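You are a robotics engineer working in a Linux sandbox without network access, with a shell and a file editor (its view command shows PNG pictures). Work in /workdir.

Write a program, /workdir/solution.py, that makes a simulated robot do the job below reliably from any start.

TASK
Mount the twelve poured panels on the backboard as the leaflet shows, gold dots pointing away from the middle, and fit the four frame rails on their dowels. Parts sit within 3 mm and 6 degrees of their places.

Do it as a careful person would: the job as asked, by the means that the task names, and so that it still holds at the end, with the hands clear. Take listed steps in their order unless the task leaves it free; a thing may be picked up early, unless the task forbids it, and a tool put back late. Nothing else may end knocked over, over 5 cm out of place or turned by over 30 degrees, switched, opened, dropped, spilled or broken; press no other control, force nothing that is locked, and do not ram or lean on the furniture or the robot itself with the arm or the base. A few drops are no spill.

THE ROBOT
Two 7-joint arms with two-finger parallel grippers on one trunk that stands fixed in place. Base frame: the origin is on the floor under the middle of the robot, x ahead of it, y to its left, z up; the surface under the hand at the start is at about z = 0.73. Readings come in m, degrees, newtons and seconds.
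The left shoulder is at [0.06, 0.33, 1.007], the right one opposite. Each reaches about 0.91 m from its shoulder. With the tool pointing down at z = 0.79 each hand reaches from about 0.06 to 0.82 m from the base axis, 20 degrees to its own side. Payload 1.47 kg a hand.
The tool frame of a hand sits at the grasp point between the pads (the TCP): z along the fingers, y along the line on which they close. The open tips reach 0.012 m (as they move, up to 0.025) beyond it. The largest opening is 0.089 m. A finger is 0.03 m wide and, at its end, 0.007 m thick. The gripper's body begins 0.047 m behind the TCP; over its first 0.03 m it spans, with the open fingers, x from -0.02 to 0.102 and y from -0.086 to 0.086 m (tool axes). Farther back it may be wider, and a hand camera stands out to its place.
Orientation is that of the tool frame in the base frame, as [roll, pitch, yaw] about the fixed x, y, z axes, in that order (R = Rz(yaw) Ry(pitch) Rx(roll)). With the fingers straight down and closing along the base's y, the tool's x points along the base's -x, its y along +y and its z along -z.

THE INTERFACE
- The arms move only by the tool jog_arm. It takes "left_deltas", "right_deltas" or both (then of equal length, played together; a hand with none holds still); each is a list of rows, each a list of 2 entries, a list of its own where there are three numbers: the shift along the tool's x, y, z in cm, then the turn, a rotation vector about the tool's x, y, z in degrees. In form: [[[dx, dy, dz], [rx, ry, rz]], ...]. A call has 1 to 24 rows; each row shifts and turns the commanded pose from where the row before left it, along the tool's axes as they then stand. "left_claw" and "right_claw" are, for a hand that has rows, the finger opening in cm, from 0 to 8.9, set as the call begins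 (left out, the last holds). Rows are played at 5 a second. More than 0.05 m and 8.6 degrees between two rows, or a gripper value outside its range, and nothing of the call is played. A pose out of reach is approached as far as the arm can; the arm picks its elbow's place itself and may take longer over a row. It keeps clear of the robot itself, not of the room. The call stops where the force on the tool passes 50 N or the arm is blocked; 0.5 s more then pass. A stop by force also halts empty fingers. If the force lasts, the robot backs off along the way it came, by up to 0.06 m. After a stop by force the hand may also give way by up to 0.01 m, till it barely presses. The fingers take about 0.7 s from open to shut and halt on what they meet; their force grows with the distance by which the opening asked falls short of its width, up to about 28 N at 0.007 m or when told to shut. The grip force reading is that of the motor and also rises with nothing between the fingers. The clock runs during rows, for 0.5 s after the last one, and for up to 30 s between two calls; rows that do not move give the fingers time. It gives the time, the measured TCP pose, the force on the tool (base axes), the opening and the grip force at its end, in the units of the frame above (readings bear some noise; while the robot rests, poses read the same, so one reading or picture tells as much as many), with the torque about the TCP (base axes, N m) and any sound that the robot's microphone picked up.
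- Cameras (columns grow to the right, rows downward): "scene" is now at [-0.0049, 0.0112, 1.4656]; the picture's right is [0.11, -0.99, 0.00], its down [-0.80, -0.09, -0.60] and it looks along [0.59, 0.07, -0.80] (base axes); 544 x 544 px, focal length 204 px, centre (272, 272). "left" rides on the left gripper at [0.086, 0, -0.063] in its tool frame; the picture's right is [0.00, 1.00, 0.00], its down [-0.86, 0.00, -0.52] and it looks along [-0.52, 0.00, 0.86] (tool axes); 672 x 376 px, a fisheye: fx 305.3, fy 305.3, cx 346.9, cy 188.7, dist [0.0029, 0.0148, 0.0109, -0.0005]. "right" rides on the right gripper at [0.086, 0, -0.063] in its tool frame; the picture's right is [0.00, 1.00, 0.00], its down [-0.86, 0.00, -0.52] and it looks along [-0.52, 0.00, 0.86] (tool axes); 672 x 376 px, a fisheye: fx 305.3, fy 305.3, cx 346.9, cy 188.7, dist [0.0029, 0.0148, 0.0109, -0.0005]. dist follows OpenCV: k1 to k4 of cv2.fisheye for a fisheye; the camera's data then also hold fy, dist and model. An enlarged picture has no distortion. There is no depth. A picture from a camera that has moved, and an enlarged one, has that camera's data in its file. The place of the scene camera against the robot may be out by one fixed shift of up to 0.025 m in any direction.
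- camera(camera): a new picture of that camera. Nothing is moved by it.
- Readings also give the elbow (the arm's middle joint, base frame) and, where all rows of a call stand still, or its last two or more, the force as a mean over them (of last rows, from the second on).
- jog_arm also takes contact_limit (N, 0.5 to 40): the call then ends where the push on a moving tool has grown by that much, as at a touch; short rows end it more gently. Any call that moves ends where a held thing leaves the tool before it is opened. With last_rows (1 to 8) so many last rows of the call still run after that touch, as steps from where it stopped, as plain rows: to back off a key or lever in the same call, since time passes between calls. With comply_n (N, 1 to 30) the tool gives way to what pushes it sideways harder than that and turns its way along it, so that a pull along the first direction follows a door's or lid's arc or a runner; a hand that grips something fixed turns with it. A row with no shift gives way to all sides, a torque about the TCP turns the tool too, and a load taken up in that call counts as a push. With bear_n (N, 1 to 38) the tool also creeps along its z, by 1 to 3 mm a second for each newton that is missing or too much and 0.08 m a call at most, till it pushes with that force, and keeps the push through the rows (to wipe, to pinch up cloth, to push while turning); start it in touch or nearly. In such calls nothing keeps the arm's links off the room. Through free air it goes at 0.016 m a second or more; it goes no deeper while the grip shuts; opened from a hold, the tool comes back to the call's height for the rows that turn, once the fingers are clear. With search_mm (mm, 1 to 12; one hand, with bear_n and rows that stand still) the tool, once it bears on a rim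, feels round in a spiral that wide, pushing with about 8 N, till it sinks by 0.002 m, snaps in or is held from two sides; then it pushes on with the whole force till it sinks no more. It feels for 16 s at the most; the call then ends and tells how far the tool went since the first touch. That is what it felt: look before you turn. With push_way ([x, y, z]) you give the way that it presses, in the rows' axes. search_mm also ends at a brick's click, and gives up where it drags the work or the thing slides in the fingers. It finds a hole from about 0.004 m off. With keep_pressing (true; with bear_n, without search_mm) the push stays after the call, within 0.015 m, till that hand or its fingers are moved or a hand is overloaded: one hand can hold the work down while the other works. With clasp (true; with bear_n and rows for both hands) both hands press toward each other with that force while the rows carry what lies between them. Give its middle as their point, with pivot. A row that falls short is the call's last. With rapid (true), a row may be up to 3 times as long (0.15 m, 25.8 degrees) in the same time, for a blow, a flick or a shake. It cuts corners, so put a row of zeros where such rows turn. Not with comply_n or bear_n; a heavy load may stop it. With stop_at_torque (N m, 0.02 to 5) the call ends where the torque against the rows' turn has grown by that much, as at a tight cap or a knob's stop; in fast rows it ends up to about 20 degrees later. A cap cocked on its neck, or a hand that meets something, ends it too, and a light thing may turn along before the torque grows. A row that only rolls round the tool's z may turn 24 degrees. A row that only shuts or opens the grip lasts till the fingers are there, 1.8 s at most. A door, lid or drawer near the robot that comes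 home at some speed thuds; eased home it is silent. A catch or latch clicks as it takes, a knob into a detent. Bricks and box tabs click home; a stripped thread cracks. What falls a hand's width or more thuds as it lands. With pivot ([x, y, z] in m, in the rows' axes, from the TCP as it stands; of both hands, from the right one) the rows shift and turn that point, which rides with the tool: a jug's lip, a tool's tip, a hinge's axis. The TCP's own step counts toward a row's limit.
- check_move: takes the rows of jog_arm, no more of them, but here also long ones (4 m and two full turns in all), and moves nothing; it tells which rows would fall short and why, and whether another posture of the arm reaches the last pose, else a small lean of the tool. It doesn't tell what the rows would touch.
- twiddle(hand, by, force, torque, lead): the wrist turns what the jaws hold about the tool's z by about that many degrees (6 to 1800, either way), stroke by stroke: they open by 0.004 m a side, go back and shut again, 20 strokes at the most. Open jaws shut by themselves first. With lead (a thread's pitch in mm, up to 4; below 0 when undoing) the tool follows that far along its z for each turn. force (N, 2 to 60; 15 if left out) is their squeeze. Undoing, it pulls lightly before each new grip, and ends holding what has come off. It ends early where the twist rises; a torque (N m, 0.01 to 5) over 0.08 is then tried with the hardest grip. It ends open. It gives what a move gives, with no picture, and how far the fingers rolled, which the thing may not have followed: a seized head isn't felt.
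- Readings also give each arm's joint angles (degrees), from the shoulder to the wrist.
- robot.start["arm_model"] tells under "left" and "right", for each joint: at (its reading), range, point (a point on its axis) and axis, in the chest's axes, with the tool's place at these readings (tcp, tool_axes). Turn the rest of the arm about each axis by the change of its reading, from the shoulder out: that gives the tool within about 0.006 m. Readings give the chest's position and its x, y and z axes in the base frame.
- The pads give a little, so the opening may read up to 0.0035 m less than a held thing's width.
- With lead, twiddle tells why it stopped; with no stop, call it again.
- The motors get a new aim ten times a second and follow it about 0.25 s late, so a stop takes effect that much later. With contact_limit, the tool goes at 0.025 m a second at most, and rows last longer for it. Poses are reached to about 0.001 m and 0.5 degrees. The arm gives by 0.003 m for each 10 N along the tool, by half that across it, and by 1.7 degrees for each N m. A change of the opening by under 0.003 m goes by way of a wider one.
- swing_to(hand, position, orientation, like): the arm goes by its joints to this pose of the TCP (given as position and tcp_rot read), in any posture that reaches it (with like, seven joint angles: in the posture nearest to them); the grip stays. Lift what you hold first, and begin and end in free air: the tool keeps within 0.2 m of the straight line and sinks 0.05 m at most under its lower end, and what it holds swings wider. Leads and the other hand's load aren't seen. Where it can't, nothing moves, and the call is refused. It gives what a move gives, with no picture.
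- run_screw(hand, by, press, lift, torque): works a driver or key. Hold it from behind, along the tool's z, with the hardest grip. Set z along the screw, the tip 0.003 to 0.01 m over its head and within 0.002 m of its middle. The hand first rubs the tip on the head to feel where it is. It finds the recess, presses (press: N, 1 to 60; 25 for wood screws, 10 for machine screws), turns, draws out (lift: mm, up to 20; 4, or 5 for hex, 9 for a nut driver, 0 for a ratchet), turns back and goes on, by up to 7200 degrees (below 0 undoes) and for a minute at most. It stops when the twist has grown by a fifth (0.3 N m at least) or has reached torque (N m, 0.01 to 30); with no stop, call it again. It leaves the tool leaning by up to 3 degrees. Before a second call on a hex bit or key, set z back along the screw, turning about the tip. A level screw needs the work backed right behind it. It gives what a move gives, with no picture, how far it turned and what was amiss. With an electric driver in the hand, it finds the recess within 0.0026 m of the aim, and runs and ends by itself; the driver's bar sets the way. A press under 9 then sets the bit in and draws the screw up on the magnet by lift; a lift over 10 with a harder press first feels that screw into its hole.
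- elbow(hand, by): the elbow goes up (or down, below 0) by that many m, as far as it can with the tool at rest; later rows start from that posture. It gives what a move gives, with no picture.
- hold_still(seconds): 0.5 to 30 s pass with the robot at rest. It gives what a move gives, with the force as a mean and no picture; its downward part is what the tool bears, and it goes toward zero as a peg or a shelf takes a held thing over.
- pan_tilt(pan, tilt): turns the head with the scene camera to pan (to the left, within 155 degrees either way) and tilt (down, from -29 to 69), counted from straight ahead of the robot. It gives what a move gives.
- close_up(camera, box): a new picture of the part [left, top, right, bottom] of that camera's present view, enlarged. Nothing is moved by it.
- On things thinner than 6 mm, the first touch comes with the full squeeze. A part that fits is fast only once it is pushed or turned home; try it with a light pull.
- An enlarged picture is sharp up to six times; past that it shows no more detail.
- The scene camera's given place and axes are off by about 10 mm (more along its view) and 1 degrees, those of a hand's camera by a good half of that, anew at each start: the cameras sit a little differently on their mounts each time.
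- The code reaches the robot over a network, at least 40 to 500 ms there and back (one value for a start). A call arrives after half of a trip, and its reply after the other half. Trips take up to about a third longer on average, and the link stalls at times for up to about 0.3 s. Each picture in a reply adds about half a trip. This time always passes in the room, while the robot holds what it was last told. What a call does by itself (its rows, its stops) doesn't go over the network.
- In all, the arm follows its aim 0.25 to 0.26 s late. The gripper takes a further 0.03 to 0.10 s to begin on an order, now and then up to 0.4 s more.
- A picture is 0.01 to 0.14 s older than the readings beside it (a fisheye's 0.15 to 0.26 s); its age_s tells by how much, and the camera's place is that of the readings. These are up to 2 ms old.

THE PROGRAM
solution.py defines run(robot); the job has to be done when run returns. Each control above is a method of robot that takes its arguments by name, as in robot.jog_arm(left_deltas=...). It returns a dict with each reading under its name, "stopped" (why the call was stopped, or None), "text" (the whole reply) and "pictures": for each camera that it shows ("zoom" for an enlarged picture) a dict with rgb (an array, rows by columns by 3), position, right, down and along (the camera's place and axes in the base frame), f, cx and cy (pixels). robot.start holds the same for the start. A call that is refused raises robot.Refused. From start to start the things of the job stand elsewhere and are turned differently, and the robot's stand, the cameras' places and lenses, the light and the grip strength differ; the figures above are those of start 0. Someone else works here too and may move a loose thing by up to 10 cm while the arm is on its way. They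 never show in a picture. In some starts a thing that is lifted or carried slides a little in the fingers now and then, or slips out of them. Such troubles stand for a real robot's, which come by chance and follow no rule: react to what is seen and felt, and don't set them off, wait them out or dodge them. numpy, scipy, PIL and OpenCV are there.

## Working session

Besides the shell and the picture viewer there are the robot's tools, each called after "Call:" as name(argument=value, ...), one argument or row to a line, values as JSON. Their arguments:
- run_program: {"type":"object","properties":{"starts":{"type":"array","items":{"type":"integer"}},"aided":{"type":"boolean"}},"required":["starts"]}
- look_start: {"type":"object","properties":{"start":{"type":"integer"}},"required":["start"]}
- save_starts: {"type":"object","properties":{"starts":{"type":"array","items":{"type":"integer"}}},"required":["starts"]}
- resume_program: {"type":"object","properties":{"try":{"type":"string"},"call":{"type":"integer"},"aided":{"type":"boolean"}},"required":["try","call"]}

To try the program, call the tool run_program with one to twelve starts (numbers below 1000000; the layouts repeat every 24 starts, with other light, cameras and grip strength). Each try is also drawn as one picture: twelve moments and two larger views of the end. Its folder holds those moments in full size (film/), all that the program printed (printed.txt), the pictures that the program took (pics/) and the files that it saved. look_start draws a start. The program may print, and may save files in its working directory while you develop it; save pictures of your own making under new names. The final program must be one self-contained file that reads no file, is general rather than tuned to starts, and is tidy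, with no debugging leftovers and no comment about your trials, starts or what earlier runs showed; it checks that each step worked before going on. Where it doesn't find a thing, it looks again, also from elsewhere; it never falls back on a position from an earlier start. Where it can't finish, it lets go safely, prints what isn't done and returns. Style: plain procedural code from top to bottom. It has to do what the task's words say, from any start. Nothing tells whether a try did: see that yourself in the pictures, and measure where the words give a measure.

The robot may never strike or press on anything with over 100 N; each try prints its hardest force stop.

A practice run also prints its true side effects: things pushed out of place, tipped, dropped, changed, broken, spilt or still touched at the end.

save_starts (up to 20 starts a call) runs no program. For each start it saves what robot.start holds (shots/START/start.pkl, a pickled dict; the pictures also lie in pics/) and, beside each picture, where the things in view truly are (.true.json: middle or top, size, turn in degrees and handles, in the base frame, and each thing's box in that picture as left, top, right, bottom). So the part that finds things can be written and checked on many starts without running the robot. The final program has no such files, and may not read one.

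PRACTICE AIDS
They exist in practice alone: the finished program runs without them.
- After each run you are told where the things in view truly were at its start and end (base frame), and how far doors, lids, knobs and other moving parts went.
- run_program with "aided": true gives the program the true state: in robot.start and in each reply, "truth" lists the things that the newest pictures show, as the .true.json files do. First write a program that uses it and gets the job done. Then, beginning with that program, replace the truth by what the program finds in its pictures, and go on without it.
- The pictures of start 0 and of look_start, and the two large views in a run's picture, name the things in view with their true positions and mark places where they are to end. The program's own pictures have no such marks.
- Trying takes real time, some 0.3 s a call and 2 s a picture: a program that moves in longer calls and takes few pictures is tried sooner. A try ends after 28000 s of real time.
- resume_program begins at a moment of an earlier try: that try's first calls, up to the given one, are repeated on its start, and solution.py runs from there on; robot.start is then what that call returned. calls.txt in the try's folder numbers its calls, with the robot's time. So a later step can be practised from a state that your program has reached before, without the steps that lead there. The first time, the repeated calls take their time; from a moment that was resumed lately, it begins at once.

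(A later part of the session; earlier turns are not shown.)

```bash
cd /workdir; cat src/p3c_rails.py src/p3d_survey.py
```

```text
# ---------------------------------------------------------------- rails

def woodiness(colours):
    """About 1 for the rails' wood, 0.2 for the table's, and below 0 for greys and for most paints."""
    red, green, blue = np.moveaxis(colours + 2, -1, 0)
    return (0.85 - blue / red) / 0.3 - 5 * np.maximum(0, np.abs(2 * green - red - blue) / red - 0.25)


def box_edges(half, eye):
    """The edges of a box's faces that are seen from eye, each with its face to the right, and which are creases."""
    edges, creases = [], []
    for normal, out in itertools.permutations(np.vstack([np.eye(3), -np.eye(3)]), 2):
        if normal @ out == 0 and normal @ eye > abs(normal @ half):
            middle, way = (normal + out) * half, np.cross(out, normal) * half
            edges.append((middle - way, middle + way))
            creases.append(out @ eye > abs(out @ half))
    return np.array(edges), np.array(creases)


def rail_edges(picture, half, pose, reach):
    """A sighting (picture, points, edges found) of a rail near a pose, and which points are on its ends."""
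    edges, creases = box_edges(half, apply(inv(pose), picture["pose"][:3, 3]))
    pieces, sources = cut_up(edges, 0.012)
    crease = creases[sources][:, None]

    def weigh(right, left):
        inside, outside = woodiness(right), woodiness(left)
        outline = np.maximum(np.minimum(inside, 1) - outside, (np.minimum(inside, outside) - 0.4) * (reach < 0.002))
        rating = np.where(crease, (np.minimum(inside, outside) + 0.1) * (reach < 0.005), outline)
        return np.clip(rating / 0.3, 0, 1) * (inside > -0.1)

    found = find_edges(picture, apply(pose, pieces), reach, weigh)
    shown = ~np.isnan(colours_at(picture, apply(pose, pieces))).any((1, 2))
    return (picture, pieces.mean(1)[shown], [values[shown] for values in found])


def fit_rail(pictures, half, pose, spread=LOOSE, reach=0.012):
    """A rail's pose in pictures, from a rough one; how much of its length and of its better end is borne out."""
    rough = pose
    while reach > 0.001:
        sightings = [rail_edges(picture, half, pose, reach) for picture in pictures]
        pose = fit_pose(sightings, rough, spread, start=pose, tolerance=max(0.25, 150 * reach))
        reach /= 1.7
    points = np.vstack([points for _, points, _ in sightings])
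    held = np.concatenate([found[2] * np.clip(2 - np.abs(edge_errors(picture, apply(pose, points), found)) / 0.5, 0, 1)
                           for picture, points, found in sightings])
    shares = [held[chosen].sum() / (chosen.sum() + 1) for chosen in
              (np.abs(points[:, 0]) < half[0] - 1e-6, points[:, 0] >= half[0] - 1e-6, -points[:, 0] >= half[0] - 1e-6)]
    return pose, shares[0], max(shares[1:])


def let_down(half, pose, side, things):
    """The pose in which a rail comes to rest, rolled onto a side, on the ground and these things below a pose."""
    level, along = lying(half, pose, 0), np.linspace(0.001, half[0], 30)
    ahead, behind = (ground_under(apply(level, np.outer(sign * along, (1, 0, 0))), things) for sign in (1, -1))
    slopes = (ahead[:, None] - behind) / (along[:, None] + along)
    middles = behind + slopes * along
    pitch = -np.degrees(np.arctan(slopes.flat[middles.argmax()]))
    raised = shift(z=middles.max() - ground_under(pose[:3, 3])) @ lying(half, pose, side)
    return raised @ turn("x", -side) @ turn("y", pitch) @ turn("x", side)


def fit_lying_rail(pictures, half, rough, things):
    """Like fit_rail for a rail that lies about: on a narrow side or a broad one, on the ground or on these things."""
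    eye = np.mean([picture["pose"][:3, 3] for picture in pictures], 0)
    fits = []
    for side in (0, 90):
        low, high = (let_down(half, along_sight(eye, rough, let_down(half, rough, side, under)[2, 3]), side, under)
                     for under in ([], things))
        for guess, slack in itertools.product((low,) if np.allclose(low, high) else (low, high), (1, 10)):
            spread = np.array([(0.01, 0.01, 0.0005 * slack), (0.005 * slack, 0.01 * slack, 0.05)])
            fit = fit_rail(pictures, half, guess, (spread @ np.abs(turn("x", side)[:3, :3])).ravel())
            fits.append((fit[1] + 0.3 * fit[2] - 0.2 * (slack > 1) - 0.05 * (guess is high), fit))
    return max(fits, key=lambda entry: entry[0])[1]


def runs_on(pictures, half, pose):
    """Whether the wood goes on unbroken past an end of what was taken for a rail."""
    for sign in (1, -1):
        line = apply(pose, np.outer(sign * (half[0] + np.linspace(-0.015, 0.035, 26)), (1, 0, 0)))
        seen = [colours_at(picture, line + (0, 0, np.abs(pose[2, 1:3]) @ half[1:]), 0.001) for picture in pictures]
        breaks = [np.abs(colours[3:] - colours[:-3]).max() / colours.mean()
                  for colours in seen if np.isfinite(colours).all()]
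        if breaks and max(breaks) < 0.09:
            return True
    return False


def hole_darkness(pictures, half, pose):
    """How much darker than the wood beside them the places of a rail's holes show, if it has this pose."""
    picture = min(pictures, key=lambda picture: apply(inv(pose), picture["pose"][:3, 3])[2])
    darkness = []
    for sign in (1, -1):
        hole = pose @ shift(sign * (half[0] - HOLE_INSET[half is LONG_RAIL]), 0, -half[2])
        along = colours_at(picture, plane_points(hole, 0.012, 0.001, 0.001), 0.0007).mean((1, 2))
        darkness.append(1 - along[8:-8].min() / min(along[:4].mean(), along[-4:].mean()))
    return np.nan_to_num(darkness).mean()


def spot_rails(pictures, half, hidden):
    """Rough poses of rails of one length in the pictures, the likeliest first; boxes in hidden are left out."""
    step, area = 0.002, state["board"] @ shift(-0.02, 0, 0.002)
    points = plane_points(area, 0.32, 0.62, step)
    wood, slant = np.zeros(points.shape[:2], np.float32), np.full(points.shape[:2], np.inf)
    for picture in pictures:
        seen, sight = woodiness(colours_at(picture, points, step / 2)), points - picture["pose"][:3, 3]
        here = norm(sight[..., :2], axis=-1) / -sight[..., 2]
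        better = (here < slant) & ~np.isnan(seen)
        wood[better], slant[better] = np.clip(seen[better], 0, 1), here[better]
    for pose, size in hidden:
        wood[(np.abs(apply(inv(pose), points)) < size + (0.002, 0.002, 0.02)).all(-1)] = 0
    spots, reach = [], int(half[0] / step)
    for yaw in range(0, 180, 2):
        turned = plane_points(area @ turn("z", yaw), 0.7, 0.7, step)
        pixels = (apply(inv(area), points[0, 0]) - apply(inv(area), turned))[..., 1::-1] / step
        flat = np.nan_to_num(sample(wood, pixels))
        quarter, whole, end = (cv2.blur(flat, size) for size in ((7, reach // 2), (3, 2 * reach), (7, 3)))
        filled = np.min([np.roll(quarter, k * reach // 4, 0) for k in (-3, -1, 1, 3)], 0)
        beside = np.minimum(np.roll(whole, 12, 1), np.roll(whole, -12, 1))
        ending = sum(np.roll(end, sign * (reach - 3), 0) - np.roll(end, sign * (reach + 4), 0) for sign in (1, -1))
        score = filled - beside + 0.15 * ending
        for row, column in zip(*np.nonzero((score == cv2.dilate(score, np.ones((31, 15)))) & (score > 0.2))):
            spots.append((score[row, column], moved_to(area @ turn("z", yaw), turned[row, column])))
    poses = []
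    for _, pose in sorted(spots, key=lambda spot: -spot[0]):
        if all(gap(pose[None, :3, 3], [(other, half * 0.8)]) > 0.008 for other in poses):
            poses.append(pose)
    return poses[:5]


# ---------------------------------------------------------------- finding the parts

def overlaps(pose, half, boxes):
    """Whether a box would share room with any of these."""
    return gap(apply(pose, surface(half, 0.01) * (0.9, 0.7, 0.7)), boxes) < -0.003


def find_panels(views, panels):
    """Gives these panels their poses where the views (picture, area, half size) show them."""
    spots = [(score, part, picture, rough) for picture, area, half in views
             for part, found in zip(panels, spot_panels(picture, area, half, panels)) for score, rough in found]
    tries = {part["name"]: 0 for part in panels}
    for score, part, picture, rough in sorted(spots, key=lambda spot: -spot[0]):
        if part["pose"] is None and tries[part["name"]] < 12:
            if score > 0.7 or not overlaps(rough, PANEL, [box for box in part_boxes() if box[1] is PANEL]):
                tries[part["name"]] += 1
                part["pose"] = seen_panel(picture, part, rough, 0.45)


def find_rails(pictures, rails):
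    """Gives these rails, all of one length, the poses of such rails in the pictures as aren't known yet."""
    half = rails[0]["half"]
    hidden = [(pose, size + 0.003) for pose, size in part_boxes() if size is not PANEL]
    fits = []
    for rough in spot_rails(pictures, half, hidden + [state["furniture"]["leaflet"]]):
        outline = apply(rough, surface(half, 0.03))
        showing = [picture for picture in pictures if np.isfinite(colours_at(picture, outline)).mean() > 0.25]
        if showing:
            fits.append(fit_lying_rail(showing, half, rough, state["pegs"] + part_boxes()))
    for pose, sides, end in sorted(fits, key=lambda fit: -fit[1] - fit[2]):
        missing = [rail for rail in rails if rail["pose"] is None]
        taken = part_boxes() + [(state["furniture"]["board"][0], BOARD + (0.004, 0.004, 0.004))]
        if missing and sides > 0.45 and sides + end > 1.05 and not overlaps(pose, half, taken):
            missing[0]["pose"] = None if runs_on(pictures, half, pose) else pose


def survey(middles, half, distance):
    """Looks over areas of the table for all the parts whose places aren't known."""
    views = []
    for middle in middles:
        area = moved_to(state["board"], np.r_[middle[:2], state["board"][2, 3] - 0.002])
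        for hand in nearer_first(middle):
            picture = look(hand, apply(area, corners(np.r_[half, 0])), distance)
            if picture:
                views.append((picture, area, half))
                break
    for size in (PANEL, LONG_RAIL, SHORT_RAIL):
        missing = [part for part in state["parts"] if part["half"] is size and part["pose"] is None]
        if missing and views and size is PANEL:
            find_panels(views, missing)
        elif missing and views:
            find_rails([picture for picture, _, _ in views], missing)


def survey_table(offset):
    """Looks over the whole table; with an offset, from other places."""
    tiles = [(-0.14, 0.42), (0.08, 0.42), (0.08, 0.16), (-0.14, 0.16)]
    tiles += [(x, -y) for x, y in reversed(tiles)]
    middles = apply(state["board"], [(x - offset, y + offset, 0) for x, y in tiles])
    survey(middles, np.array([0.13, 0.17]), 0.4 - offset)


def lose(part, near=None):
    part["pose"], part["lost at"] = None, None if near is None else np.array(near)


def search(part):
    """Looks for a part where it was last, then from beside that, then all over the table."""
    if part.get("lost at") is not None:
        reach = np.full(2, 0.11 + part["half"][0] / 2)
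        survey([part["lost at"]], reach, 2.6 * reach[0])
        if part["pose"] is None:
            survey(part["lost at"] + corners(np.array([0.06, 0.08, 0]))[[0, 2, 6, 4]], reach, 2.6 * reach[0])
    if part["pose"] is None:
        for offset in (0.0, 0.05, -0.02):
            if any(other["pose"] is None for other in state["parts"]):
                survey_table(offset)


def measure_rail(part):
    """Looks at a lying rail from both sides."""
    rough, half = part["pose"], part["half"]
    pictures = []
    for hand, side in itertools.product(nearer_first(rough[:3, 3]), (1, -1)):
        across = side * np.cross((0, 0, 1), rough[:3, 0])

        def aslant(poses):
            sight = (poses @ state["mount"][hand])[:, :3, 3] - rough[:3, 3]
            return 8 * (sight @ across / norm(sight, axis=1) - 0.5) ** 2

        picture = len(pictures) < 2 and look(hand, apply(rough, corners(half + 0.015)), 0.22, aslant)
        pictures += [picture] if picture else []
    if not pictures:
        raise Trouble("no camera can be brought to see it")
    pose, sides, end = max(fit_lying_rail(pictures, half, rough, state["pegs"] + part_boxes(but=part)),
                           fit_rail(pictures, half, rough, LOOSE / 10, 0.006), key=lambda fit: fit[1] + 0.3 * fit[2])
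    if sides < 0.45 or end < 0.3:
        lose(part, rough[:3, 3])
        raise Trouble("it isn't where it was")
    pose = fit_rail(pictures, half, pose, LOOSE / 10, 0.002)[0]
    upright, upturned = sorted((pose, pose @ turn("x", 180)), key=tilt_of)
    least = HOLE_DARKNESS if tilt_of(upright) < 45 else hole_darkness(pictures, half, upright)
    part["pose"] = upturned if hole_darkness(pictures, half, upturned) > least else upright
```

```bash
cd /workdir; cat src/p4_plan.py
```

```text
# ---------------------------------------------------------------- planning grips

def is_panel(part):
    return part["half"] is PANEL


def is_covered(part):
    """Whether another part lies or leans on this one."""
    lifted = apply(shift(z=0.008) @ part["pose"], surface(part["half"], 0.005))
    return gap(lifted, part_boxes(but=part)) < -0.004


def side_of(part, pose):
    """By how many degrees a rail is rolled about its length, to the nearest side; 0 for a panel."""
    return 0 if is_panel(part) else 90 * int(round(np.arctan2(pose[2, 1], pose[2, 2]) / (np.pi / 2))) % 360


def grip_width(part, held):
    """A part's width between the pads, at this pose in the tool's frame."""
    return 2 * part["half"][np.abs(held[1, :3]).argmax()]


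def end_in_view(hand, part, held):
    """Whether a hand's camera sees an end of the rail that it holds."""
    end = apply(held, [(np.sign(held[0, 0]) * part["half"][0], 0, 0)])
    return in_plain_view(hand, np.eye(4)[None], end)[0]


def top_grip(half, offset, depth, lean=0):
    """The tool's pose in a box's frame as it grips this deep from the top; the camera stands toward -x."""
    dip = FINGER_HALF_WIDTH * np.sin(np.radians(lean))
    tips = shift(offset - dip, 0, half[2] - depth + abs(dip)) @ DOWN @ turn("y", lean)
    return tips @ shift(z=-tip_reach(2 * half[1]))


def grip_choices(part, side):
    """Ways to hold a part that lies on a side: costs, and tool poses in the part's frame before and after closing.

    These are listed by grip and roll. A roll is a slant between the pads and the part's sides;
    the closing fingers square up a rail, while a panel stays aslant.
    """
    key = "grips", part["half"][0], side
    if key not in state:
        half = np.abs(turn("x", side)[:3, :3]) @ part["half"]
        leans = (0, 10, -10, 20, -20, 30, 40, 50)
        if is_panel(part):
            spins, offsets, depths = (0, 90, 180, 270), (0, -0.007, 0.007), (0.013, 0.010, 0.007)
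        else:
            spins, depths = (0, 180), (0.020, 0.015, 0.010) if side % 180 == 0 else (0.014, 0.009, 0.005)
            offsets = np.r_[np.arange(0, half[0] - 0.02, 0.025), -np.arange(0.025, half[0] - 0.02, 0.025)]
            offsets = offsets[offsets < -0.02] if side else offsets
        costs, rolled = [], []
        for spin, lean, offset, depth in itertools.product(spins, leans, offsets, depths):
            grip = top_grip(half, offset, depth, lean)
            blind = not is_panel(part) and not all(end_in_view(hand, part, inv(grip)) for hand in HANDS)
            bite = depth - half[1] * np.tan(np.radians(np.abs(ROLLS)))
            costs.append((lean / 25) ** 2 + abs(lean) / 40 + (ROLLS / 10) ** 2 + np.abs(ROLLS) / 20 + 2 * blind
                         + 4 * (offset / half[0]) ** 2 + np.where(bite > 0.0045, 150 * (depths[0] - bite), np.inf))
            rolled.append([turn("x", -side) @ turn("z", spin) @ turn("x", roll) @ grip for roll in ROLLS])
        rolled = np.array(rolled)
        state[key] = np.array(costs), rolled, rolled if is_panel(part) else rolled[:, :1]
    return state[key]


def reach_cost(hand, poses):
    spare = spare_reach(hand, poses)
    return np.where(spare > 0.001, 40 * np.maximum(0, 0.025 - spare), np.inf)


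def move_costs(part, part_pose, goals):
    """The tool poses for taking a part, by grip and roll, and the cost by hand, grip, roll and goal."""
    costs, before, after = grip_choices(part, side_of(part, part_pose))
    takes = part_pose @ before
    puts = np.array([goal for _, goal in goals]) @ after[:, :, None]
    fixed = costs[..., None] + np.array([cost for cost, _ in goals])
    total = np.array([fixed + reach_cost(hand, takes)[..., None] + reach_cost(hand, puts) for hand in HANDS])
    for hand, take in state["tried"]:
        total[HANDS.index(hand), norm((takes - take) * (0.1, 0.1, 0.1, 1), axis=(2, 3)) < 0.02] += RETRY_COST
    return takes, total


def above(pose, part_pose, part):
    """The tool pose from which a part is let down to part_pose, or to which it is lifted from there."""
    lowest = apply(part_pose, corners(part["half"]))[:, 2].min()
    return shift(z=max(0.02, state["board"][2, 3] + 0.042 - lowest)) @ pose


def hover_pose(pose):
    return pose @ shift(z=-HOVER)


def reaches(hand, pose, spare):
    return spare_reach(hand, pose) > spare and posture(hand, pose) is not None


def try_take(hand, part, part_pose, pose):
    """(extra cost, opening) if the hand can come in, grip and lift at this tool pose; else None."""
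    boxes, held = obstacles(hand, but=part), inv(pose) @ part_pose
    width = 2 * np.abs(apply(held, corners(part["half"]))[:, 1]).max()
    best = None
    for play in (0.007, 0.005, 0.003):
        opening = min(OPEN, width + 2 * play)
        free = min(room_for_hand(pose, opening, boxes), room_for_hand(pose, grip_width(part, held), boxes))
        if free > 0.0012 and gap(apply(pose, BODY_POINTS), [(part_pose, part["half"])]) > 0.008:
            free = min([free] + [room_for_hand(pose @ shift(z=-back), opening, boxes) for back in (0.015, 0.03, HOVER)])
            cost = (0.007 - play) * 150 + max(0, 0.0025 - free) * 600
            if free > 0.0012 and (best is None or cost < best[0]):
                best = cost, opening
            if free > 0.0025:
                break
    stops = (pose, hover_pose(pose), above(pose, part_pose, part))
    return best if best and all(reaches(hand, stop, 0.0) for stop in stops) else None


def can_set_down(hand, part, goal, held, margin):
    """Whether the hand can bring a part to a goal, let go and draw back, with this much clearance."""
    pose, boxes = goal @ inv(held), obstacles(hand, but=part)
    stops = (pose, above(pose, goal, part), hover_pose(pose), pose @ shift(z=-0.015), pose @ shift(z=-0.03))
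    return (all(room_for_hand(stop, grip_width(part, held) + RELEASE, boxes) > margin for stop in stops)
            and all(reaches(hand, stop, margin - 0.0015) for stop in stops[:3]))


def plan_move(part, part_pose, goals, known, limit=np.inf):
    """The cheapest way to bring a part to one of the goals (cost, pose) in one grip; or None.

    known keeps, from call to call, what has been worked out about taking and setting down.
    """
    takes, costs = move_costs(part, part_pose, goals)
    grips = np.broadcast_to(grip_choices(part, side_of(part, part_pose))[2], takes.shape)
    best, routes_tried = None, set()
    for index in np.argsort(costs, axis=None):
        h, g, r, k = np.unravel_index(index, costs.shape)
        hand, take, grip, goal, cost = HANDS[h], takes[g, r], grips[g, r], goals[k][1], costs[h, g, r, k]
        taking, putting = (h, take.tobytes()), (h, grip.tobytes(), goal.tobytes())
        kind = h, k, tuple(np.round(grip[:3, 0], 1))
        if cost >= limit or len(routes_tried) > 10:
            break
        if not (known.get(taking, True) and known.get(putting, True)) or kind in routes_tried:
            continue
        held = inv(grip)
        if putting not in known:
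            known[putting] = can_set_down(hand, part, goal, held, 0.0015)
        if taking not in known and known[putting]:
            known[taking] = try_take(hand, part, part_pose, take)
        if not known[putting] or not known[taking] or cost + known[taking][0] >= limit:
            continue
        if route(hand, above(take, part_pose, part), above(goal @ grip, goal, part),
                 grip_width(part, held), (part, held)):
            best = {"cost": cost + known[taking][0], "hand": hand, "held": held, "take": take,
                    "goal": goal, "opening": known[taking][1], "then": "rest"}
            limit = best["cost"] - 0.2
        else:
            routes_tried.add(kind)
    return best


def seats(part, place):
    """The goals (cost, pose) for mounting a part; a rail may go on either way round, and a little aslant."""
    if is_panel(part):
        return [(0.0, place)]
    mouth = shift(z=-part["half"][2])
    return [(abs(slant) * 0.8, place @ mouth @ turn("x", slant) @ inv(mouth) @ turn("z", spin))
            for spin in (0, 180) for slant in (0, 4, -4, 8, -8, 12, -12, 16, -16)]


def resting_places(part, side):
    """Free places where a part can lie on a side for a moment, as (cost, pose)."""
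    mat = state["furniture"]["mat"][0]
    boxes = part_boxes(but=part) + [state["furniture"]["board"]]
    outline = surface(part["half"], 0.015)
    places = []
    for spin in (0, 90):
        way = turn("z", spin) @ turn("x", side)
        extent = np.abs(apply(way, corners(part["half"]))).max(0)
        span = MAT - extent - 0.004
        for x, y in itertools.product(np.linspace(-span[0], span[0], 12), np.linspace(-span[1], span[1], 29)):
            pose = mat @ shift(x, y, MAT[2] + extent[2]) @ way
            apart_enough = all(norm((pose - other)[:2, 3]) > 0.05 or apart(pose, other)[1] > 45 for _, other in places)
            if apart_enough and gap(apply(pose, outline), boxes) > 0.014:
                near_edge = 20 * max(0.0, extent[0] - x - 0.11)
                places += [(near_edge, pose), (near_edge, pose @ inv(way) @ turn("z", 180) @ way)]
    if is_panel(part):
        for cell in CELLS:
            pose = state["board"] @ shift(*cell) @ shift(z=PANEL[2])
            if gap(apply(pose, outline), part_boxes(but=part)) > 0.01:
                places += [(2.0, pose @ turn("z", spin)) for spin in (0, 90, 180, 270)]
    return places


def meeting_point():
    """Where the hands meet, in the air before the middle of the board."""
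    return shift(state["board"][0, 3] - 0.1, 0, state["board"][2, 3] + 0.11)


def plan_part(part, goals):
    """The next move toward the goals: straight there, by way of a resting place, or to be turned over; or None."""
    side, known = side_of(part, part["pose"]), {}
    if is_covered(part):
        return None
    if side:
        in_the_air = [(0, meeting_point() @ turn("z", spin) @ turn("x", side)) for spin in (0, 180)]
        plan = plan_move(part, part["pose"], in_the_air, known)
        return plan and dict(plan, then="turn over")
    if overlaps(goals[0][1], part["half"] + 0.003, part_boxes(but=part)):
        return None
    best = plan_move(part, part["pose"], goals, known)
    limit = best["cost"] - REGRIP_COST if best else np.inf
    best = best and dict(best, then="mount")
    if limit <= move_costs(part, part["pose"], [(0, part["pose"])])[1].min():
        return best
    rests = [(move_costs(part, part["pose"], [(cost, rest)])[1].min() + move_costs(part, rest, goals)[1].min()
              + 3 * apart(rest, goals[0][1])[0], cost, rest) for cost, rest in resting_places(part, 0)]
    for tried, (bound, cost, rest) in enumerate(sorted(rests, key=lambda entry: entry[0])):
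        if bound >= limit or tried > (10 if best else 40):
            break
        first = plan_move(part, part["pose"], [(cost, rest)], known, limit)
        second = first and plan_move(part, rest, goals, known, limit - first["cost"])
        if second:
            best, limit = first, first["cost"] + second["cost"] - 0.5
    return best
```

```bash
cd /workdir; cat src/p5_hand.py src/p6_job.py; cat rec.py
```

```text
# ---------------------------------------------------------------- handling the parts

def feel_to(hand, goal, step=0.004, limit=5):
    """Moves gently to a pose; returns whether something stopped the tool."""
    for _ in range(4):
        if jog(hand, goal, step, contact_limit=limit):
            return True
        if is_near(tool(hand), goal, 0.0005, 0.3):
            break
    return False


def glide(hand, goal):
    """Goes a short way through free air."""
    angles = posture(hand, goal, reading(hand, "joint angles"))
    if angles is None:
        raise Trouble(f"the {hand} hand doesn't reach there")
    swing(hand, goal, angles)


def back_off(hand):
    """Draws a hand back along its fingers, as far as it hovers."""
    stopped = jog(hand, hover_pose(tool(hand)), 0.01)
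    if stopped:
        raise Trouble(f"the {hand} hand was stopped: {stopped}")


def see_again(part, hand):
    """Measures a part from where a hand hovers over it; it counts as lost if it isn't there."""
    last, half = part["pose"], part["half"]
    if is_panel(part):
        picture = snap(hand, apply(last, corners(half + 0.025)))
        part["pose"] = seen_panel(picture, part, last)
        if part["pose"] is None:
            find_panels([(picture, lying(PANEL, last, 0), np.full(2, 0.02))], [part])
    else:
        picture = snap(hand, apply(tool(hand), corners(np.array([0.08, 0.06, 0.02])) + (0, 0, HOVER)))
        pose, sides, _ = fit_rail([picture], half, last, LOOSE / 20, 0.005)
        part["pose"] = pose if sides > 0.35 and is_near(pose, last, 0.005, 3) else None
    if part["pose"] is None:
        lose(part, last[:3, 3])
        raise Trouble("it isn't where it was")


def still_holds(hand):
    return abs(reading(hand, "width") - grip_width(*state[hand]["load"])) < 0.004


def check_load(hand, least=0.55):
    """Measures how far a part has slid and turned between the pads; returns its pose in the tool's frame."""
    part, held = state[hand]["load"]
    if not still_holds(hand):
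        raise Trouble("it has slipped out")
    half, across = part["half"], np.abs(held[1, :3]).round()
    slant = norm(held[1, :3] * (1 - across)) * is_panel(part)
    spread = np.r_[0.005 - 0.0048 * across + 0.01 * slant, 0.002 + 0.1 * across + 0.3 * slant]
    picture = snap(hand, apply(tool(hand), [(0.1, 0, 0), (-0.04, 0, 0), (0.02, 0.05, 0), (0.02, -0.05, 0)]))
    pads, fits = shift(z=tip_reach(grip_width(part, held)) - 0.006), []
    for sunk, tipped in ((0, 0), (0.003, 0), (0.009, 0), (0.003, 12), (0.003, -12)):
        guess = shift(z=-sunk) @ tool(hand) @ pads @ turn("y", tipped) @ inv(pads) @ held
        if is_panel(part):
            pose, face, edges = fit_panel(picture, part, guess, spread)
            fits.append(((face + edges) / 1.6 * (face > 0.25), pose))
        else:
            reach = 0.005 if sunk else 0.0019
            pose, sides, end = fit_rail([picture], half, guess, spread * (0.06, 1, 1, 1, 1, 1), reach)
            fits.append(((sides + (end if end_in_view(hand, part, held) else sides)) / 1.6, pose))
        if fits[-1][0] > (0.85 if is_panel(part) else 0.72):
            break
    score, pose = max(fits, key=lambda fit: fit[0])
    if score < least:
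        raise Trouble("it doesn't lie in the fingers as it should")
    state[hand]["load"] = part, inv(tool(hand)) @ pose
    return state[hand]["load"][1]


def close_on(hand, part, held):
    """Shuts the fingers on a part that is to lie at this pose in the tool's frame."""
    state[hand]["load"] = part, held
    set_fingers(hand, 0)
    if not still_holds(hand):
        raise Trouble("the fingers didn't close on it")


def note_obstacle(hand):
    """Keeps in mind that there is something under one of the fingertips."""
    opening = float(reading(hand, "width"))
    for side in (1, -1):
        state["felt"].append((tool(hand) @ shift(0, side * (opening / 2 + 0.0035), tip_reach(opening) + 0.005),
                              np.array([FINGER_HALF_WIDTH, 0.0035, 0.005])))


def come_to(part, plan):
    """Hovers over a part and looks at it; returns the plan as it then stands, or None if a new one is needed."""
    hand, expected = plan["hand"], part["pose"]
    work_with(hand)
    travel(hand, hover_pose(plan["take"]))
    set_fingers(hand, max(plan["opening"], 0.06))
    see_again(part, hand)
    take = part["pose"] @ inv(expected) @ plan["take"]
    room = try_take(hand, part, part["pose"], take)
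    return dict(plan, take=take, opening=room[1]) if room and apart(expected, part["pose"])[0] < 0.012 else None


def pick_up(part, plan):
    hand, take = plan["hand"], plan["take"]
    set_fingers(hand, plan["opening"])
    glide(hand, take @ shift(z=-0.035))
    if feel_to(hand, take) and apart(tool(hand), take)[0] > 0.003:
        note_obstacle(hand)
        back_off(hand)
        raise Blocked("a finger met something on the way down")
    lifted = above(tool(hand), part["pose"], part)
    part["taken from"] = part["pose"]
    lose(part, part["pose"][:3, 3])
    close_on(hand, part, plan["held"])
    if jog(hand, lifted, 0.008):
        raise Trouble("it didn't come up in the fingers")
    check_load(hand, 0.55 if is_panel(part) else 0.68)
    state["felt"] = []


def short_of(hand, goal):
    """How far the held part's middle is above its goal."""
    return (tool(hand) @ state[hand]["load"][1] - goal)[2, 3]


def release(hand):
    """Opens the fingers a little and draws them back."""
    state[hand]["load"] = None
    set_fingers(hand, reading(hand, "width") + RELEASE)
    back_off(hand)
    set_fingers(hand, OPEN)


def let_go(hand):
    part, held = state[hand]["load"]
    part["pose"] = tool(hand) @ held
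    release(hand)


def carry(hand, goal):
    """Brings the held part over a goal."""
    part, held = state[hand]["load"]
    if not can_set_down(hand, part, goal, held, -0.001):
        raise Trouble("it can't be set down as it is held")
    travel(hand, above(goal @ inv(held), goal, part))


def set_down(hand, goal):
    """Lays the held part down at a free place."""
    over_block = norm(apply(state["board"], CELLS)[:, :2] - goal[:2, 3], axis=1).min() < 0.001
    if over_block and is_panel(state[hand]["load"][0]):
        seat(hand, goal, np.zeros(3))
        return
    carry(hand, goal)
    feel_to(hand, shift(z=-0.004) @ goal @ inv(check_load(hand)), 0.003, 4)
    if short_of(hand, goal) > 0.006:
        jog(hand, shift(z=0.03) @ tool(hand), 0.008)
        raise Blocked("something is in the way where it was to lie")
    let_go(hand)


def put_away(hand):
    """Lays a held part down on the mat, else where it was taken, else right where it is."""
    part, held = state[hand]["load"]
    here, side = tool(hand) @ held, side_of(part, DOWN @ held)
    rests = sorted(resting_places(part, side), key=lambda rest: rest[0] + np.dot(apart(here, rest[1]), (10, 0.02)))
    places = [place for _, place in rests]
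    places += [lying(part["half"], part["taken from"] @ turn("z", spin), side) for spin in (0, 180)]
    for place in itertools.islice((place for place in places if can_set_down(hand, part, place, held, 0.002)), 4):
        try:
            set_down(hand, place)
            return
        except Trouble:
            if not still_holds(hand):
                raise
    here = tool(hand) @ held
    feel_to(hand, shift(z=ground_under(here[:3, 3]) - here[2, 3]) @ tool(hand), 0.003, 4)
    let_go(hand)


def press_down(hand, force, **options):
    """Bears straight down with this force."""
    call("jog_arm", **{f"{hand}_deltas": [[[0, 0, 0], [0, 0, 0]]] * 6}, bear_n=force,
         push_way=(-tool(hand)[2, :3]).tolist(), **options)


def seat(hand, goal, aside):
    """Sets the held part on its pegs, coming down a little aside of them."""
    part = state[hand]["load"][0]
    over = shift(z=PEG_HEIGHT + 0.003) @ goal
    carry(hand, shift(*aside) @ goal)
    for attempt in range(3):
        met = feel_to(hand, shift(*aside) @ over @ inv(check_load(hand)))
        held = check_load(hand)
        if not met and not feel_to(hand, over @ inv(held), 0.002):
            feel_to(hand, shift(z=-0.003) @ goal @ inv(held), 0.0015, 6)
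            press_down(hand, 12, comply_n=3)
            if short_of(hand, goal) > 0.003 and attempt:
                press_down(hand, 12, search_mm=5)
            if short_of(hand, goal) < 0.003:
                part["pose"] = lying(part["half"], goal @ shift(z=-part["half"][2]), 0)
                release(hand)
                return
        jog(hand, above(tool(hand), tool(hand) @ held, part), 0.008)
        glide(hand, above(shift(*aside) @ goal @ inv(check_load(hand)), goal, part))
    raise Trouble("it doesn't go on its pegs")


def meetings(giver, part, held):
    """Poses of a rail in the air, between the hands, at which its top faces the hand that is to take it."""
    if side_of(part, DOWN @ held) % 180:
        ways = [turn("z", spin) @ turn("x", roll) for spin in (0, 180) for roll in (45, -45)]
    else:
        ways = [turn("y", pitch) @ turn("x", 90 * OUTWARD[giver]) for pitch in (0, 180)]
    for x, z, way in itertools.product((0, -0.04, 0.04), (0, 0.04, 0.08), ways):
        if max(OUTWARD[giver] * way[1, 2], OUTWARD[giver] * (way @ inv(held))[1, 2]) < -0.3:
            yield meeting_point() @ shift(x, 0, z) @ way


def hand_over(giver):
    """Passes a rail that was taken lying on a side to the other hand, which grips it from its top."""
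    taker, (part, held) = other_hand(giver), state[giver]["load"]
    half = part["half"]
    grip = turn("z", 180 * (held[0, 0] < 0)) @ top_grip(half, -max(0.04, half[0] - 0.075), 0.018)
    boxes = list(state["furniture"].values()) + part_boxes()
    for meeting in meetings(giver, part, held):
        stops = (giver, meeting @ inv(held)), (taker, meeting @ grip), (taker, hover_pose(meeting @ grip))
        clear = all(room_for_hand(stop, OPEN, boxes) > 0.015 and reaches(hand, stop, -0.003) for hand, stop in stops)
        legs = clear and route_from_here(*stops[0])
        if legs:
            break
    else:
        raise Trouble("the hands can't meet to turn it over")
    follow(giver, legs)
    take = tool(giver) @ check_load(giver) @ grip
    travel(taker, hover_pose(take))
    set_fingers(taker, 2 * half[1] + 0.016)
    if feel_to(taker, take):
        back_off(taker)
        raise Trouble("the other hand met something as it came for it")
    close_on(taker, part, inv(grip))
    release(giver)
    park(giver)
    check_load(taker)
    return taker


def recover():
    """Leaves both hands empty and clear of the work."""
    for hand in sorted(HANDS, key=lambda hand: bool(state[hand]["load"] and still_holds(hand))):
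        if state[hand]["load"] and still_holds(hand):
            work_with(hand)
            put_away(hand)
        elif state[hand]["load"]:
            lose(state[hand]["load"][0], tool(hand)[:3, 3])
            release(hand)
        elif tool(hand)[2, 3] < state["board"][2, 3] + 0.05:
            back_off(hand)


# ---------------------------------------------------------------- the job

def list_places():
    """The places in the order of the work, each with the parts that suit it."""
    board = state["board"]
    places = [{"name": panel["name"], "pose": board @ shift(*cell) @ shift(z=PANEL[2]), "parts": [panel],
               "aside": np.zeros(3)} for panel, cell in zip(state["parts"], CELLS)]
    for name, half, x, y in (("far", LONG_RAIL, 0.108, 0), ("left", SHORT_RAIL, 0, 0.14),
                             ("right", SHORT_RAIL, 0, -0.14), ("near", LONG_RAIL, -0.108, 0)):
        places.append({"name": f"the {name} rail", "pose": board @ shift(x, y, half[2]) @ turn("z", 90 * (y == 0)),
                       "parts": [part for part in state["parts"] if part["half"] is half],
                       "aside": -0.003 * (x <= 0) * board[:3, 0]})
    return places


def is_in_place(part, place):
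    if part["pose"] is None or part["name"] != place["parts"][0]["name"]:
        return False
    spins = (0,) if is_panel(part) else (0, 180)
    errors = [six_of(inv(place["pose"] @ turn("z", spin)) @ part["pose"]) for spin in spins]
    return any(norm(six[:2]) < 0.0026 and abs(six[2]) < 0.003 and norm(six[3:]) < np.radians(3.5) for six in errors)


def is_filled(place):
    return any(is_in_place(part, place) for part in place["parts"])


def is_loose(part):
    return not any(is_in_place(part, place) for place in state["places"])


def make_room(part, place):
    """Plans to lay aside a loose part that is close to this one or to its place; returns it with the plan."""
    outline = np.vstack([apply(pose, surface(part["half"], 0.01)) for pose in (part["pose"], place["pose"])])
    near = [(gap(outline, [(other["pose"], other["half"])]), other) for other in state["parts"]
            if other is not part and other["pose"] is not None and is_loose(other)]
    for distance, other in sorted(near, key=lambda entry: entry[0]):
        if distance < 0.03:
            rests = [rest for rest in resting_places(other, side_of(other, other["pose"]))
                     if gap(outline, [(rest[1], other["half"])]) > 0.04]
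            plan = rests and plan_move(other, other["pose"], rests[::1 + len(rests) // 30], {})
            if plan:
                return other, plan
    state["felt"] = []
    lose(part, part["pose"][:3, 3])
    raise Trouble("there is no way to take it to its place")


def advance(part, place):
    """Makes one move with a part toward its place, and looks at the outcome."""
    if not is_panel(part):
        measure_rail(part)
    if is_filled(place):
        return
    plan = plan_part(part, seats(part, place["pose"]))
    if plan is None:
        part, plan = make_room(part, place)
    state["tried"].append((plan["hand"], plan["take"]))
    plan = come_to(part, plan)
    if plan is None or is_filled(place):
        return
    pick_up(part, plan)
    hand = plan["hand"]
    if plan["then"] == "mount":
        seat(hand, plan["goal"], place["aside"])
    elif plan["then"] == "rest":
        set_down(hand, plan["goal"])
    else:
        hand = hand_over(hand)
        put_away(hand)
    see_again(part, hand)


def effort(part, place):
    """About how hard it is to bring a part to a place."""
    if side_of(part, part["pose"]):
        return 50
    return min(40, move_costs(part, part["pose"], seats(part, place["pose"]))[1].min())


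def fill(place):
    """Works at a place until a part sits there, or until too much has gone wrong."""
    state["tried"], troubles = [], 0
    for _ in range(14):
        try:
            recover()
            for part in place["parts"]:
                if part["pose"] is None and not is_filled(place):
                    search(part)
            loose = [part for part in place["parts"] if part["pose"] is not None and is_loose(part)]
            if is_filled(place) or not loose or troubles > 5:
                return
            advance(min(loose, key=lambda part: effort(part, place)), place)
        except (Trouble, ValueError) as trouble:
            print(f"{place['name']}: {trouble}")
            troubles += 1
            for part in state["parts"]:
                if isinstance(trouble, Blocked) and is_loose(part):
                    lose(part)


def still_shows(pictures, part):
    """Whether most of the pictures show a mounted part where it was."""
    level = lying(part["half"], part["pose"], 0)
    if not is_panel(part):
        pose, sides, _ = fit_rail(pictures, part["half"], level, LEVEL, 0.004)
        return sides > 0.45 and is_near(pose, level, 0.0035, 3)
    fits = [fit_panel_edges(picture, part, level, LEVEL, level) for picture in pictures]
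    return np.mean([face > 0.4 and face + edges > 1 and is_near(pose, level, 0.003, 3)
                    for pose, face, edges in fits]) >= 0.5


def inspect():
    """Looks at the work from several sides; a part that doesn't show in its place counts as lost."""
    recover()
    pictures = [look_at_board(hand, FRAME + 0.005, yaw, lean) for hand in HANDS for yaw, lean in ((270, 12), (90, 0))]
    pictures = [picture for picture in pictures if picture]
    if not pictures:
        raise Trouble("no camera can be brought to see the work")
    for part in state["parts"]:
        if not is_loose(part) and not still_shows(pictures, part):
            lose(part, part["pose"][:3, 3])


def persist(step, *arguments):
    """Tries a step up to three times; returns whether it worked."""
    for _ in range(3):
        try:
            step(*arguments)
            return True
        except (Trouble, ValueError) as trouble:
            print(f"{step.__name__}: {trouble}")
    return False


def complete(places):
    """Fills these places and checks them, going over them again where something is amiss."""
    for checks_left in (3, 2, 1, 0):
        for place in places:
            fill(place)
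        if checks_left and persist(inspect) and all(is_filled(place) for place in places):
            return


def run(robot):
    state.clear()
    state.update(robot=robot, reply=robot.start, parts=[], places=[], felt=[], tried=[])
    learn_arms(robot.start)
    learn_cameras(robot.start)
    if not (persist(find_board) and persist(calibrate) and persist(read_leaflet)):
        print("Not done: the panels and the rails.")
        return
    state["parts"] += [{"name": name, "half": half, "pose": None}
                       for name, half in (("long rail", LONG_RAIL), ("short rail", SHORT_RAIL)) * 2]
    state["places"] = list_places()
    complete(state["places"][:len(CELLS)])
    complete(state["places"])
    persist(recover)
    for hand in HANDS:
        persist(park, hand)
    missing = [place["name"] for place in state["places"] if not is_filled(place)]
    print(f"Not done: {', '.join(missing)}." if missing else "The panels and the rails are in their places.")


import pickle, time, traceback
REC={'pics':[],'tag':'cal'}; LOG=open('log.txt','w'); T0=time.time()
def log(*a): LOG.write(f"{state['reply']['clock']:6.0f} "+' '.join(str(x) for x in a)+'\n'); LOG.flush()
def r1(v,k=1000): return np.round(np.array(v,float)*k,1).tolist()
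def p6(T): s=six_of(T); return str(r1(s[:3])+r1(s[3:],57.3))
_snap=snap
def snap(camera,points):
    p=_snap(camera,points)
    REC['pics'].append(dict({k:v for k,v in p.items() if k not in('rgb','smooth')},png=cv2.imencode('.png',p['rgb'])[1],tag=REC['tag'],poses=[q['pose'] for q in state['parts']],load=state[camera]['load'] and state[camera]['load'][1],clock=state['reply']['clock'],
       width=state['reply'].get(camera+'_width')))
    return p
NCALL=[0]
_call=call
def call(name,**k):
    try: r=_call(name,**k); NCALL[0]+=1
    except Refusal as e: log('REFUSED',str(e)[:200]); raise
    if (r.get('stopped') and k.get('contact_limit') not in(4,6)) or 'bear_n' in k or r.get('sound'):
        h=k.get('hand') or ('left' if 'left_deltas' in k else 'right')
        log('    ',name,{a:b for a,b in k.items() if a in('bear_n','comply_n','search_mm','contact_limit')},str(r['stopped'])[:110],'F',r[h+'_force'],'z',r[h+'_position'][2],r.get('sound',''))
    return r
def wrap(name,before=None,after=None):
    f=globals()[name]
    def g(*a,**k):
        b=before(*a,**k) if before else None
        r=f(*a,**k)
        if after: after(r,b,*a,**k)
        return r
    globals()[name]=g
def desc(part,plan):
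    if not plan: return 'NONE'
    g=turn('x',side_of(part,part['pose']))@inv(plan['held'])
    return f"{plan['hand']} cost {plan['cost']:.1f} lean {np.degrees(np.arcsin(g[2,0])):.0f} off {r1(g[:3,3])} roll {np.degrees(np.arcsin(np.sort(np.abs((inv(plan['take'])@part['pose'])[1,:3]))[1])):.0f} open {plan['opening']:.3f} {plan['then']}"+(f" slant {tilt_of(plan['goal']):.0f}" if plan['then']=='mount' else ' '+p6(inv(state['board'])@plan['goal']))
def tag(t): REC['tag']=t
wrap('calibrate',None,lambda r,b:log('board',p6(state['board'])))
wrap('read_leaflet',lambda:tag('leaflet'),lambda r,b:(log('leaflet',p6(inv(state['board'])@state['furniture']['leaflet'][0])),REC.update(faces=[p['face'] for p in state['parts']])))
wrap('survey',lambda *a,**k:tag('survey'),lambda r,b,m,*a,**k:log('survey',len(m),'pic',len(REC['pics'])-1,'missing',[p['name'] for p in state['parts'] if p['pose'] is None]))
wrap('plan_part',lambda part,goals:time.time(),lambda r,b,part,goals:log('PLAN',part['name'],p6(part['pose']),desc(part,r),f'{time.time()-b:.0f}s'))
LAST={}
wrap('fit_lying_panel',None,lambda r,b,*a,**k:LAST.update(fit=r1(r[1:],1)))
wrap('fit_panel',None,lambda r,b,*a,**k:LAST.update(fit=r1(r[1:],1)))
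wrap('fit_rail',None,lambda r,b,*a,**k:LAST.update(fit=LAST.get('fit',[])[-4:]+r1(r[1:],1)))
wrap('see_again',lambda part,hand:part['pose'],lambda r,b,part,hand:log('  see',len(REC['pics'])-1,p6(inv(b)@part['pose']),LAST.pop('fit')))
wrap('measure_rail',lambda part:part['pose'],lambda r,b,part:log('  measure',len(REC['pics'])-1,p6(inv(b)@part['pose']),LAST.pop('fit')))
wrap('check_load',lambda hand,*a:state[hand]['load'][1],lambda r,b,hand,*a:log('  load',len(REC['pics'])-1,p6(r@inv(b)),LAST.pop('fit'),float(reading(hand,'width'))))
wrap('short_of',None,lambda r,b,hand,goal:log('  short',p6(inv(goal)@tool(hand)@state[hand]['load'][1])))
wrap('inspect',lambda:tag('inspect'),lambda r,b:log('INSPECT pic',len(REC['pics'])-1,'not filled',[p['name'] for p in state['places'] if not is_filled(p)],LAST.pop('fit',0)))
wrap('fill',lambda place:(tag(place['name']),is_filled(place))[1],lambda r,b,place:b or log('DONE' if is_filled(place) else 'NOT DONE',place['name'],[p6(inv(place['pose'])@p['pose']) for p in place['parts'] if is_in_place(p,place)]))
wrap('hand_over',lambda h:log('  hand over from',h),lambda r,b,h:log('  handed over'))
wrap('make_room',None,lambda r,b,*a:log('ROOM',r[0]['name'],p6(r[0]['pose']),desc(*r)))
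_print=print
def print(*a):
    _print(*a); tb=traceback.format_exc().splitlines()
    log('TROUBLE',*a,[l.split()[-1] for l in tb if 'File' in l and l.split()[-1] not in('g','fill')],'pic',len(REC['pics'])-1,LAST.get('fit'))
_run=run
def run(robot):
    try: _run(robot)
    except Exception: log('CRASH',traceback.format_exc()); _print('CRASH')
    finally:
        REC['state']={k:v for k,v in state.items() if k in('board','mount','parts','furniture','balance')}
        pickle.dump(REC,open('rec.pkl','wb')); log('END real',round(time.time()-T0),'pics',len(REC['pics']))
```

```bash
cd /workdir; tail -60 runs/018_start128/log.txt | cut -c1-220; cat runs/018_start128/printed.txt
```

```text
  1283   load 87 [0.1, 0.0, 0.1, -0.0, -0.1, -0.0] [0.5, 0.7] 0.05
  1299      jog_arm {'bear_n': 12, 'comply_n': 3} None F [-4.3, -0.6, 12.5] z 0.7783 
  1299   short [0.7, 0.7, -0.7, 0.1, 0.0, 0.3]
  1299   short [0.7, 0.7, -0.7, 0.1, 0.0, 0.3]
  1308   see 88 [1.6, 0.9, 0.4, 0.0, -0.0, 0.1] [0.9, 1.0]
  1308 DONE panel 4 of row 3 ['[1.6, 0.9, 0.4, 0.0, -0.0, 0.1]']
  1372 INSPECT pic 92 not filled ['the far rail', 'the left rail', 'the right rail', 'the near rail'] 0
  1405   measure 94 [-0.3, -1.0, 0.2, -0.4, 0.2, 0.1] [0.5, 0.3, 0.9, 0.8, 1.0, 0.8]
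  1405 PLAN long rail [510.1, 164.9, 754.9, -0.5, -0.4, 89.9] right cost 12.7 lean -20 off [-128.4, 0.0, 32.6] roll 0 open 0.032 mount slant 8 1s
  1427   see 95 [0.6, -0.4, 0.1, 0.2, -0.1, 0.0] [0.9, 0.9]
  1446   load 96 [-0.7, -0.2, -0.8, -0.0, 0.2, -0.1] [0.9, 0.9] 0.018
  1454   load 97 [-0.2, -0.0, 0.4, -0.0, 0.0, 0.0] [0.9, 0.8] 0.018
  1464   load 98 [-0.1, -0.1, 0.2, -0.0, 0.0, 0.0] [0.9, 0.8] 0.018
  1477      jog_arm {'bear_n': 12, 'comply_n': 3} None F [-0.6, -1.5, 9.4] z 0.7983 
  1477   short [0.4, -1.7, 1.6, -0.5, -0.4, -0.2]
  1477   short [0.4, -1.7, 1.6, -0.5, -0.4, -0.2]
  1486   see 99 [-0.1, -0.7, -1.1, 0.2, -0.1, -0.5] [0.8, 0.9]
  1486 DONE the far rail ['[-0.1, -0.7, -1.1, 0.2, -0.1, -0.5]']
  1521   measure 101 [1.1, 0.1, 0.1, -0.5, 0.2, 0.0] [0.7, 0.3, 1.0, 0.7, 1.0, 0.9]
  1521 PLAN short rail [680.5, 199.9, 755.5, -0.4, 0.2, -0.1] left cost 1.8 lean -0 off [25.0, -0.0, 29.0] roll 0 open 0.032 mount slant 0 0s
  1530   see 102 [-0.8, -0.2, -0.8, 0.4, -0.1, -0.0] [1.0, 0.9]
  1548   load 103 [-1.0, 0.3, 2.0, 0.0, 1.5, -0.1] [0.9, 0.9] 0.0182
  1557   load 104 [0.9, -0.2, -2.1, -0.0, -1.0, 0.1] [0.9, 0.9] 0.0182
  1566   load 105 [0.1, 0.0, -0.4, 0.0, -0.2, 0.1] [0.9, 0.9] 0.0182
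  1579      jog_arm {'bear_n': 12, 'comply_n': 3} None F [-1.6, 3.6, 8.4] z 0.7933 
  1579   short [-0.9, 0.0, -1.2, -0.1, 0.1, -0.1]
  1579   short [-0.9, 0.0, -1.2, -0.1, 0.1, -0.1]
  1588   see 106 [-0.7, 0.1, -0.6, 0.0, -0.3, -0.2] [1.0, 0.9]
  1588 DONE the left rail ['[0.7, -0.1, -0.6, 0.4, 0.0, 179.8]']
  1618   measure 108 [-0.8, 2.3, 8.3, -0.8, -1.5, 0.5] [0.7, 0.3, 1.0, 0.8, 1.0, 0.8]
  1618 PLAN short rail [818.8, -262.3, 755.0, -0.2, -0.4, 92.0] right cost 5.5 lean -0 off [25.0, -0.0, 29.0] roll 16 open 0.039 mount slant 0 0s
  1627   see 109 [-0.1, -0.1, -0.5, 0.3, 0.4, 0.0] [1.0, 0.8]
  1646   load 110 [0.3, -0.4, -1.1, -0.0, -0.1, -0.0] [0.8, 0.8] 0.019
  1651   load 111 [0.0, 0.0, -0.3, 0.0, 0.1, 0.0] [0.8, 0.8] 0.019
  1658   load 112 [-0.0, 0.0, 0.3, 0.0, 0.0, 0.0] [0.9, 0.7] 0.0182
  1671      jog_arm {'bear_n': 12, 'comply_n': 3} None F [-1.6, -0.6, 10.0] z 0.8065 
  1671   short [-0.8, 0.8, 12.7, 0.0, 0.3, 0.1]
  1671   short [-0.8, 0.8, 12.7, 0.0, 0.3, 0.1]
  1673   load 113 [-0.5, 0.2, 2.0, 0.0, 0.7, 0.0] [0.9, 0.8] 0.0182
  1676   load 114 [-0.1, 0.1, 0.3, 0.0, -0.0, -0.0] [0.9, 0.8] 0.0178
  1683   load 115 [0.0, -0.0, -0.2, 0.0, -0.0, -0.0] [0.9, 0.9] 0.0178
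  1695      jog_arm {'bear_n': 12, 'comply_n': 3} None F [-3.8, -0.8, 9.7] z 0.7948 
  1695   short [-0.4, 0.2, -1.2, -0.3, -0.1, -0.1]
  1695   short [-0.4, 0.2, -1.2, -0.3, -0.1, -0.1]
  1705   see 116 [-0.3, 0.8, -0.3, -0.4, 0.1, -0.2] [0.9, 0.9]
  1705 DONE the right rail ['[0.3, -0.8, -0.3, -0.2, -0.6, 179.8]']
  1723   measure 118 [-0.9, -0.4, 0.2, 0.1, -0.6, -0.1] [0.7, 0.2, 1.0, 0.8, 1.0, 0.9]
  1723 PLAN long rail [510.3, -165.4, 755.4, -0.1, -0.2, 89.9] left cost 1.0 lean -0 off [75.0, -0.0, 19.0] roll 0 open 0.032 mount slant 0 0s
  1746   see 119 [0.2, 0.2, -0.3, -0.0, 0.4, 0.1] [1.0, 0.9]
  1764   load 120 [-1.1, 0.2, 0.2, 0.0, 1.1, 0.0] [0.9, 0.9] 0.018
  1772   load 121 [-0.3, -0.1, -0.1, -0.0, 0.4, 0.0] [0.8, 0.8] 0.018
  1780   load 122 [0.2, 0.0, -0.3, 0.0, -0.5, 0.0] [0.9, 0.9] 0.018
  1794      jog_arm {'bear_n': 12, 'comply_n': 3} None F [1.0, -1.2, 8.4] z 0.7863 
  1794   short [0.3, -0.6, 2.2, 0.4, 0.5, 0.2]
  1794   short [0.3, -0.6, 2.2, 0.4, 0.5, 0.2]
  1803   see 123 [0.2, -0.2, 0.4, 0.4, 1.1, 0.1] [0.9, 0.9]
  1803 DONE the near rail ['[-0.2, 0.2, 0.4, 1.7, -0.6, -179.9]']
  1855 INSPECT pic 127 not filled [] [0.8, 0.6, 0.7, 0.7, 0.8, 0.8]
  1869 TROUBLE The panels and the rails are in their places. [] pic 127 None
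  1869 END real 2123 pics 128
The panels and the rails are in their places.
```

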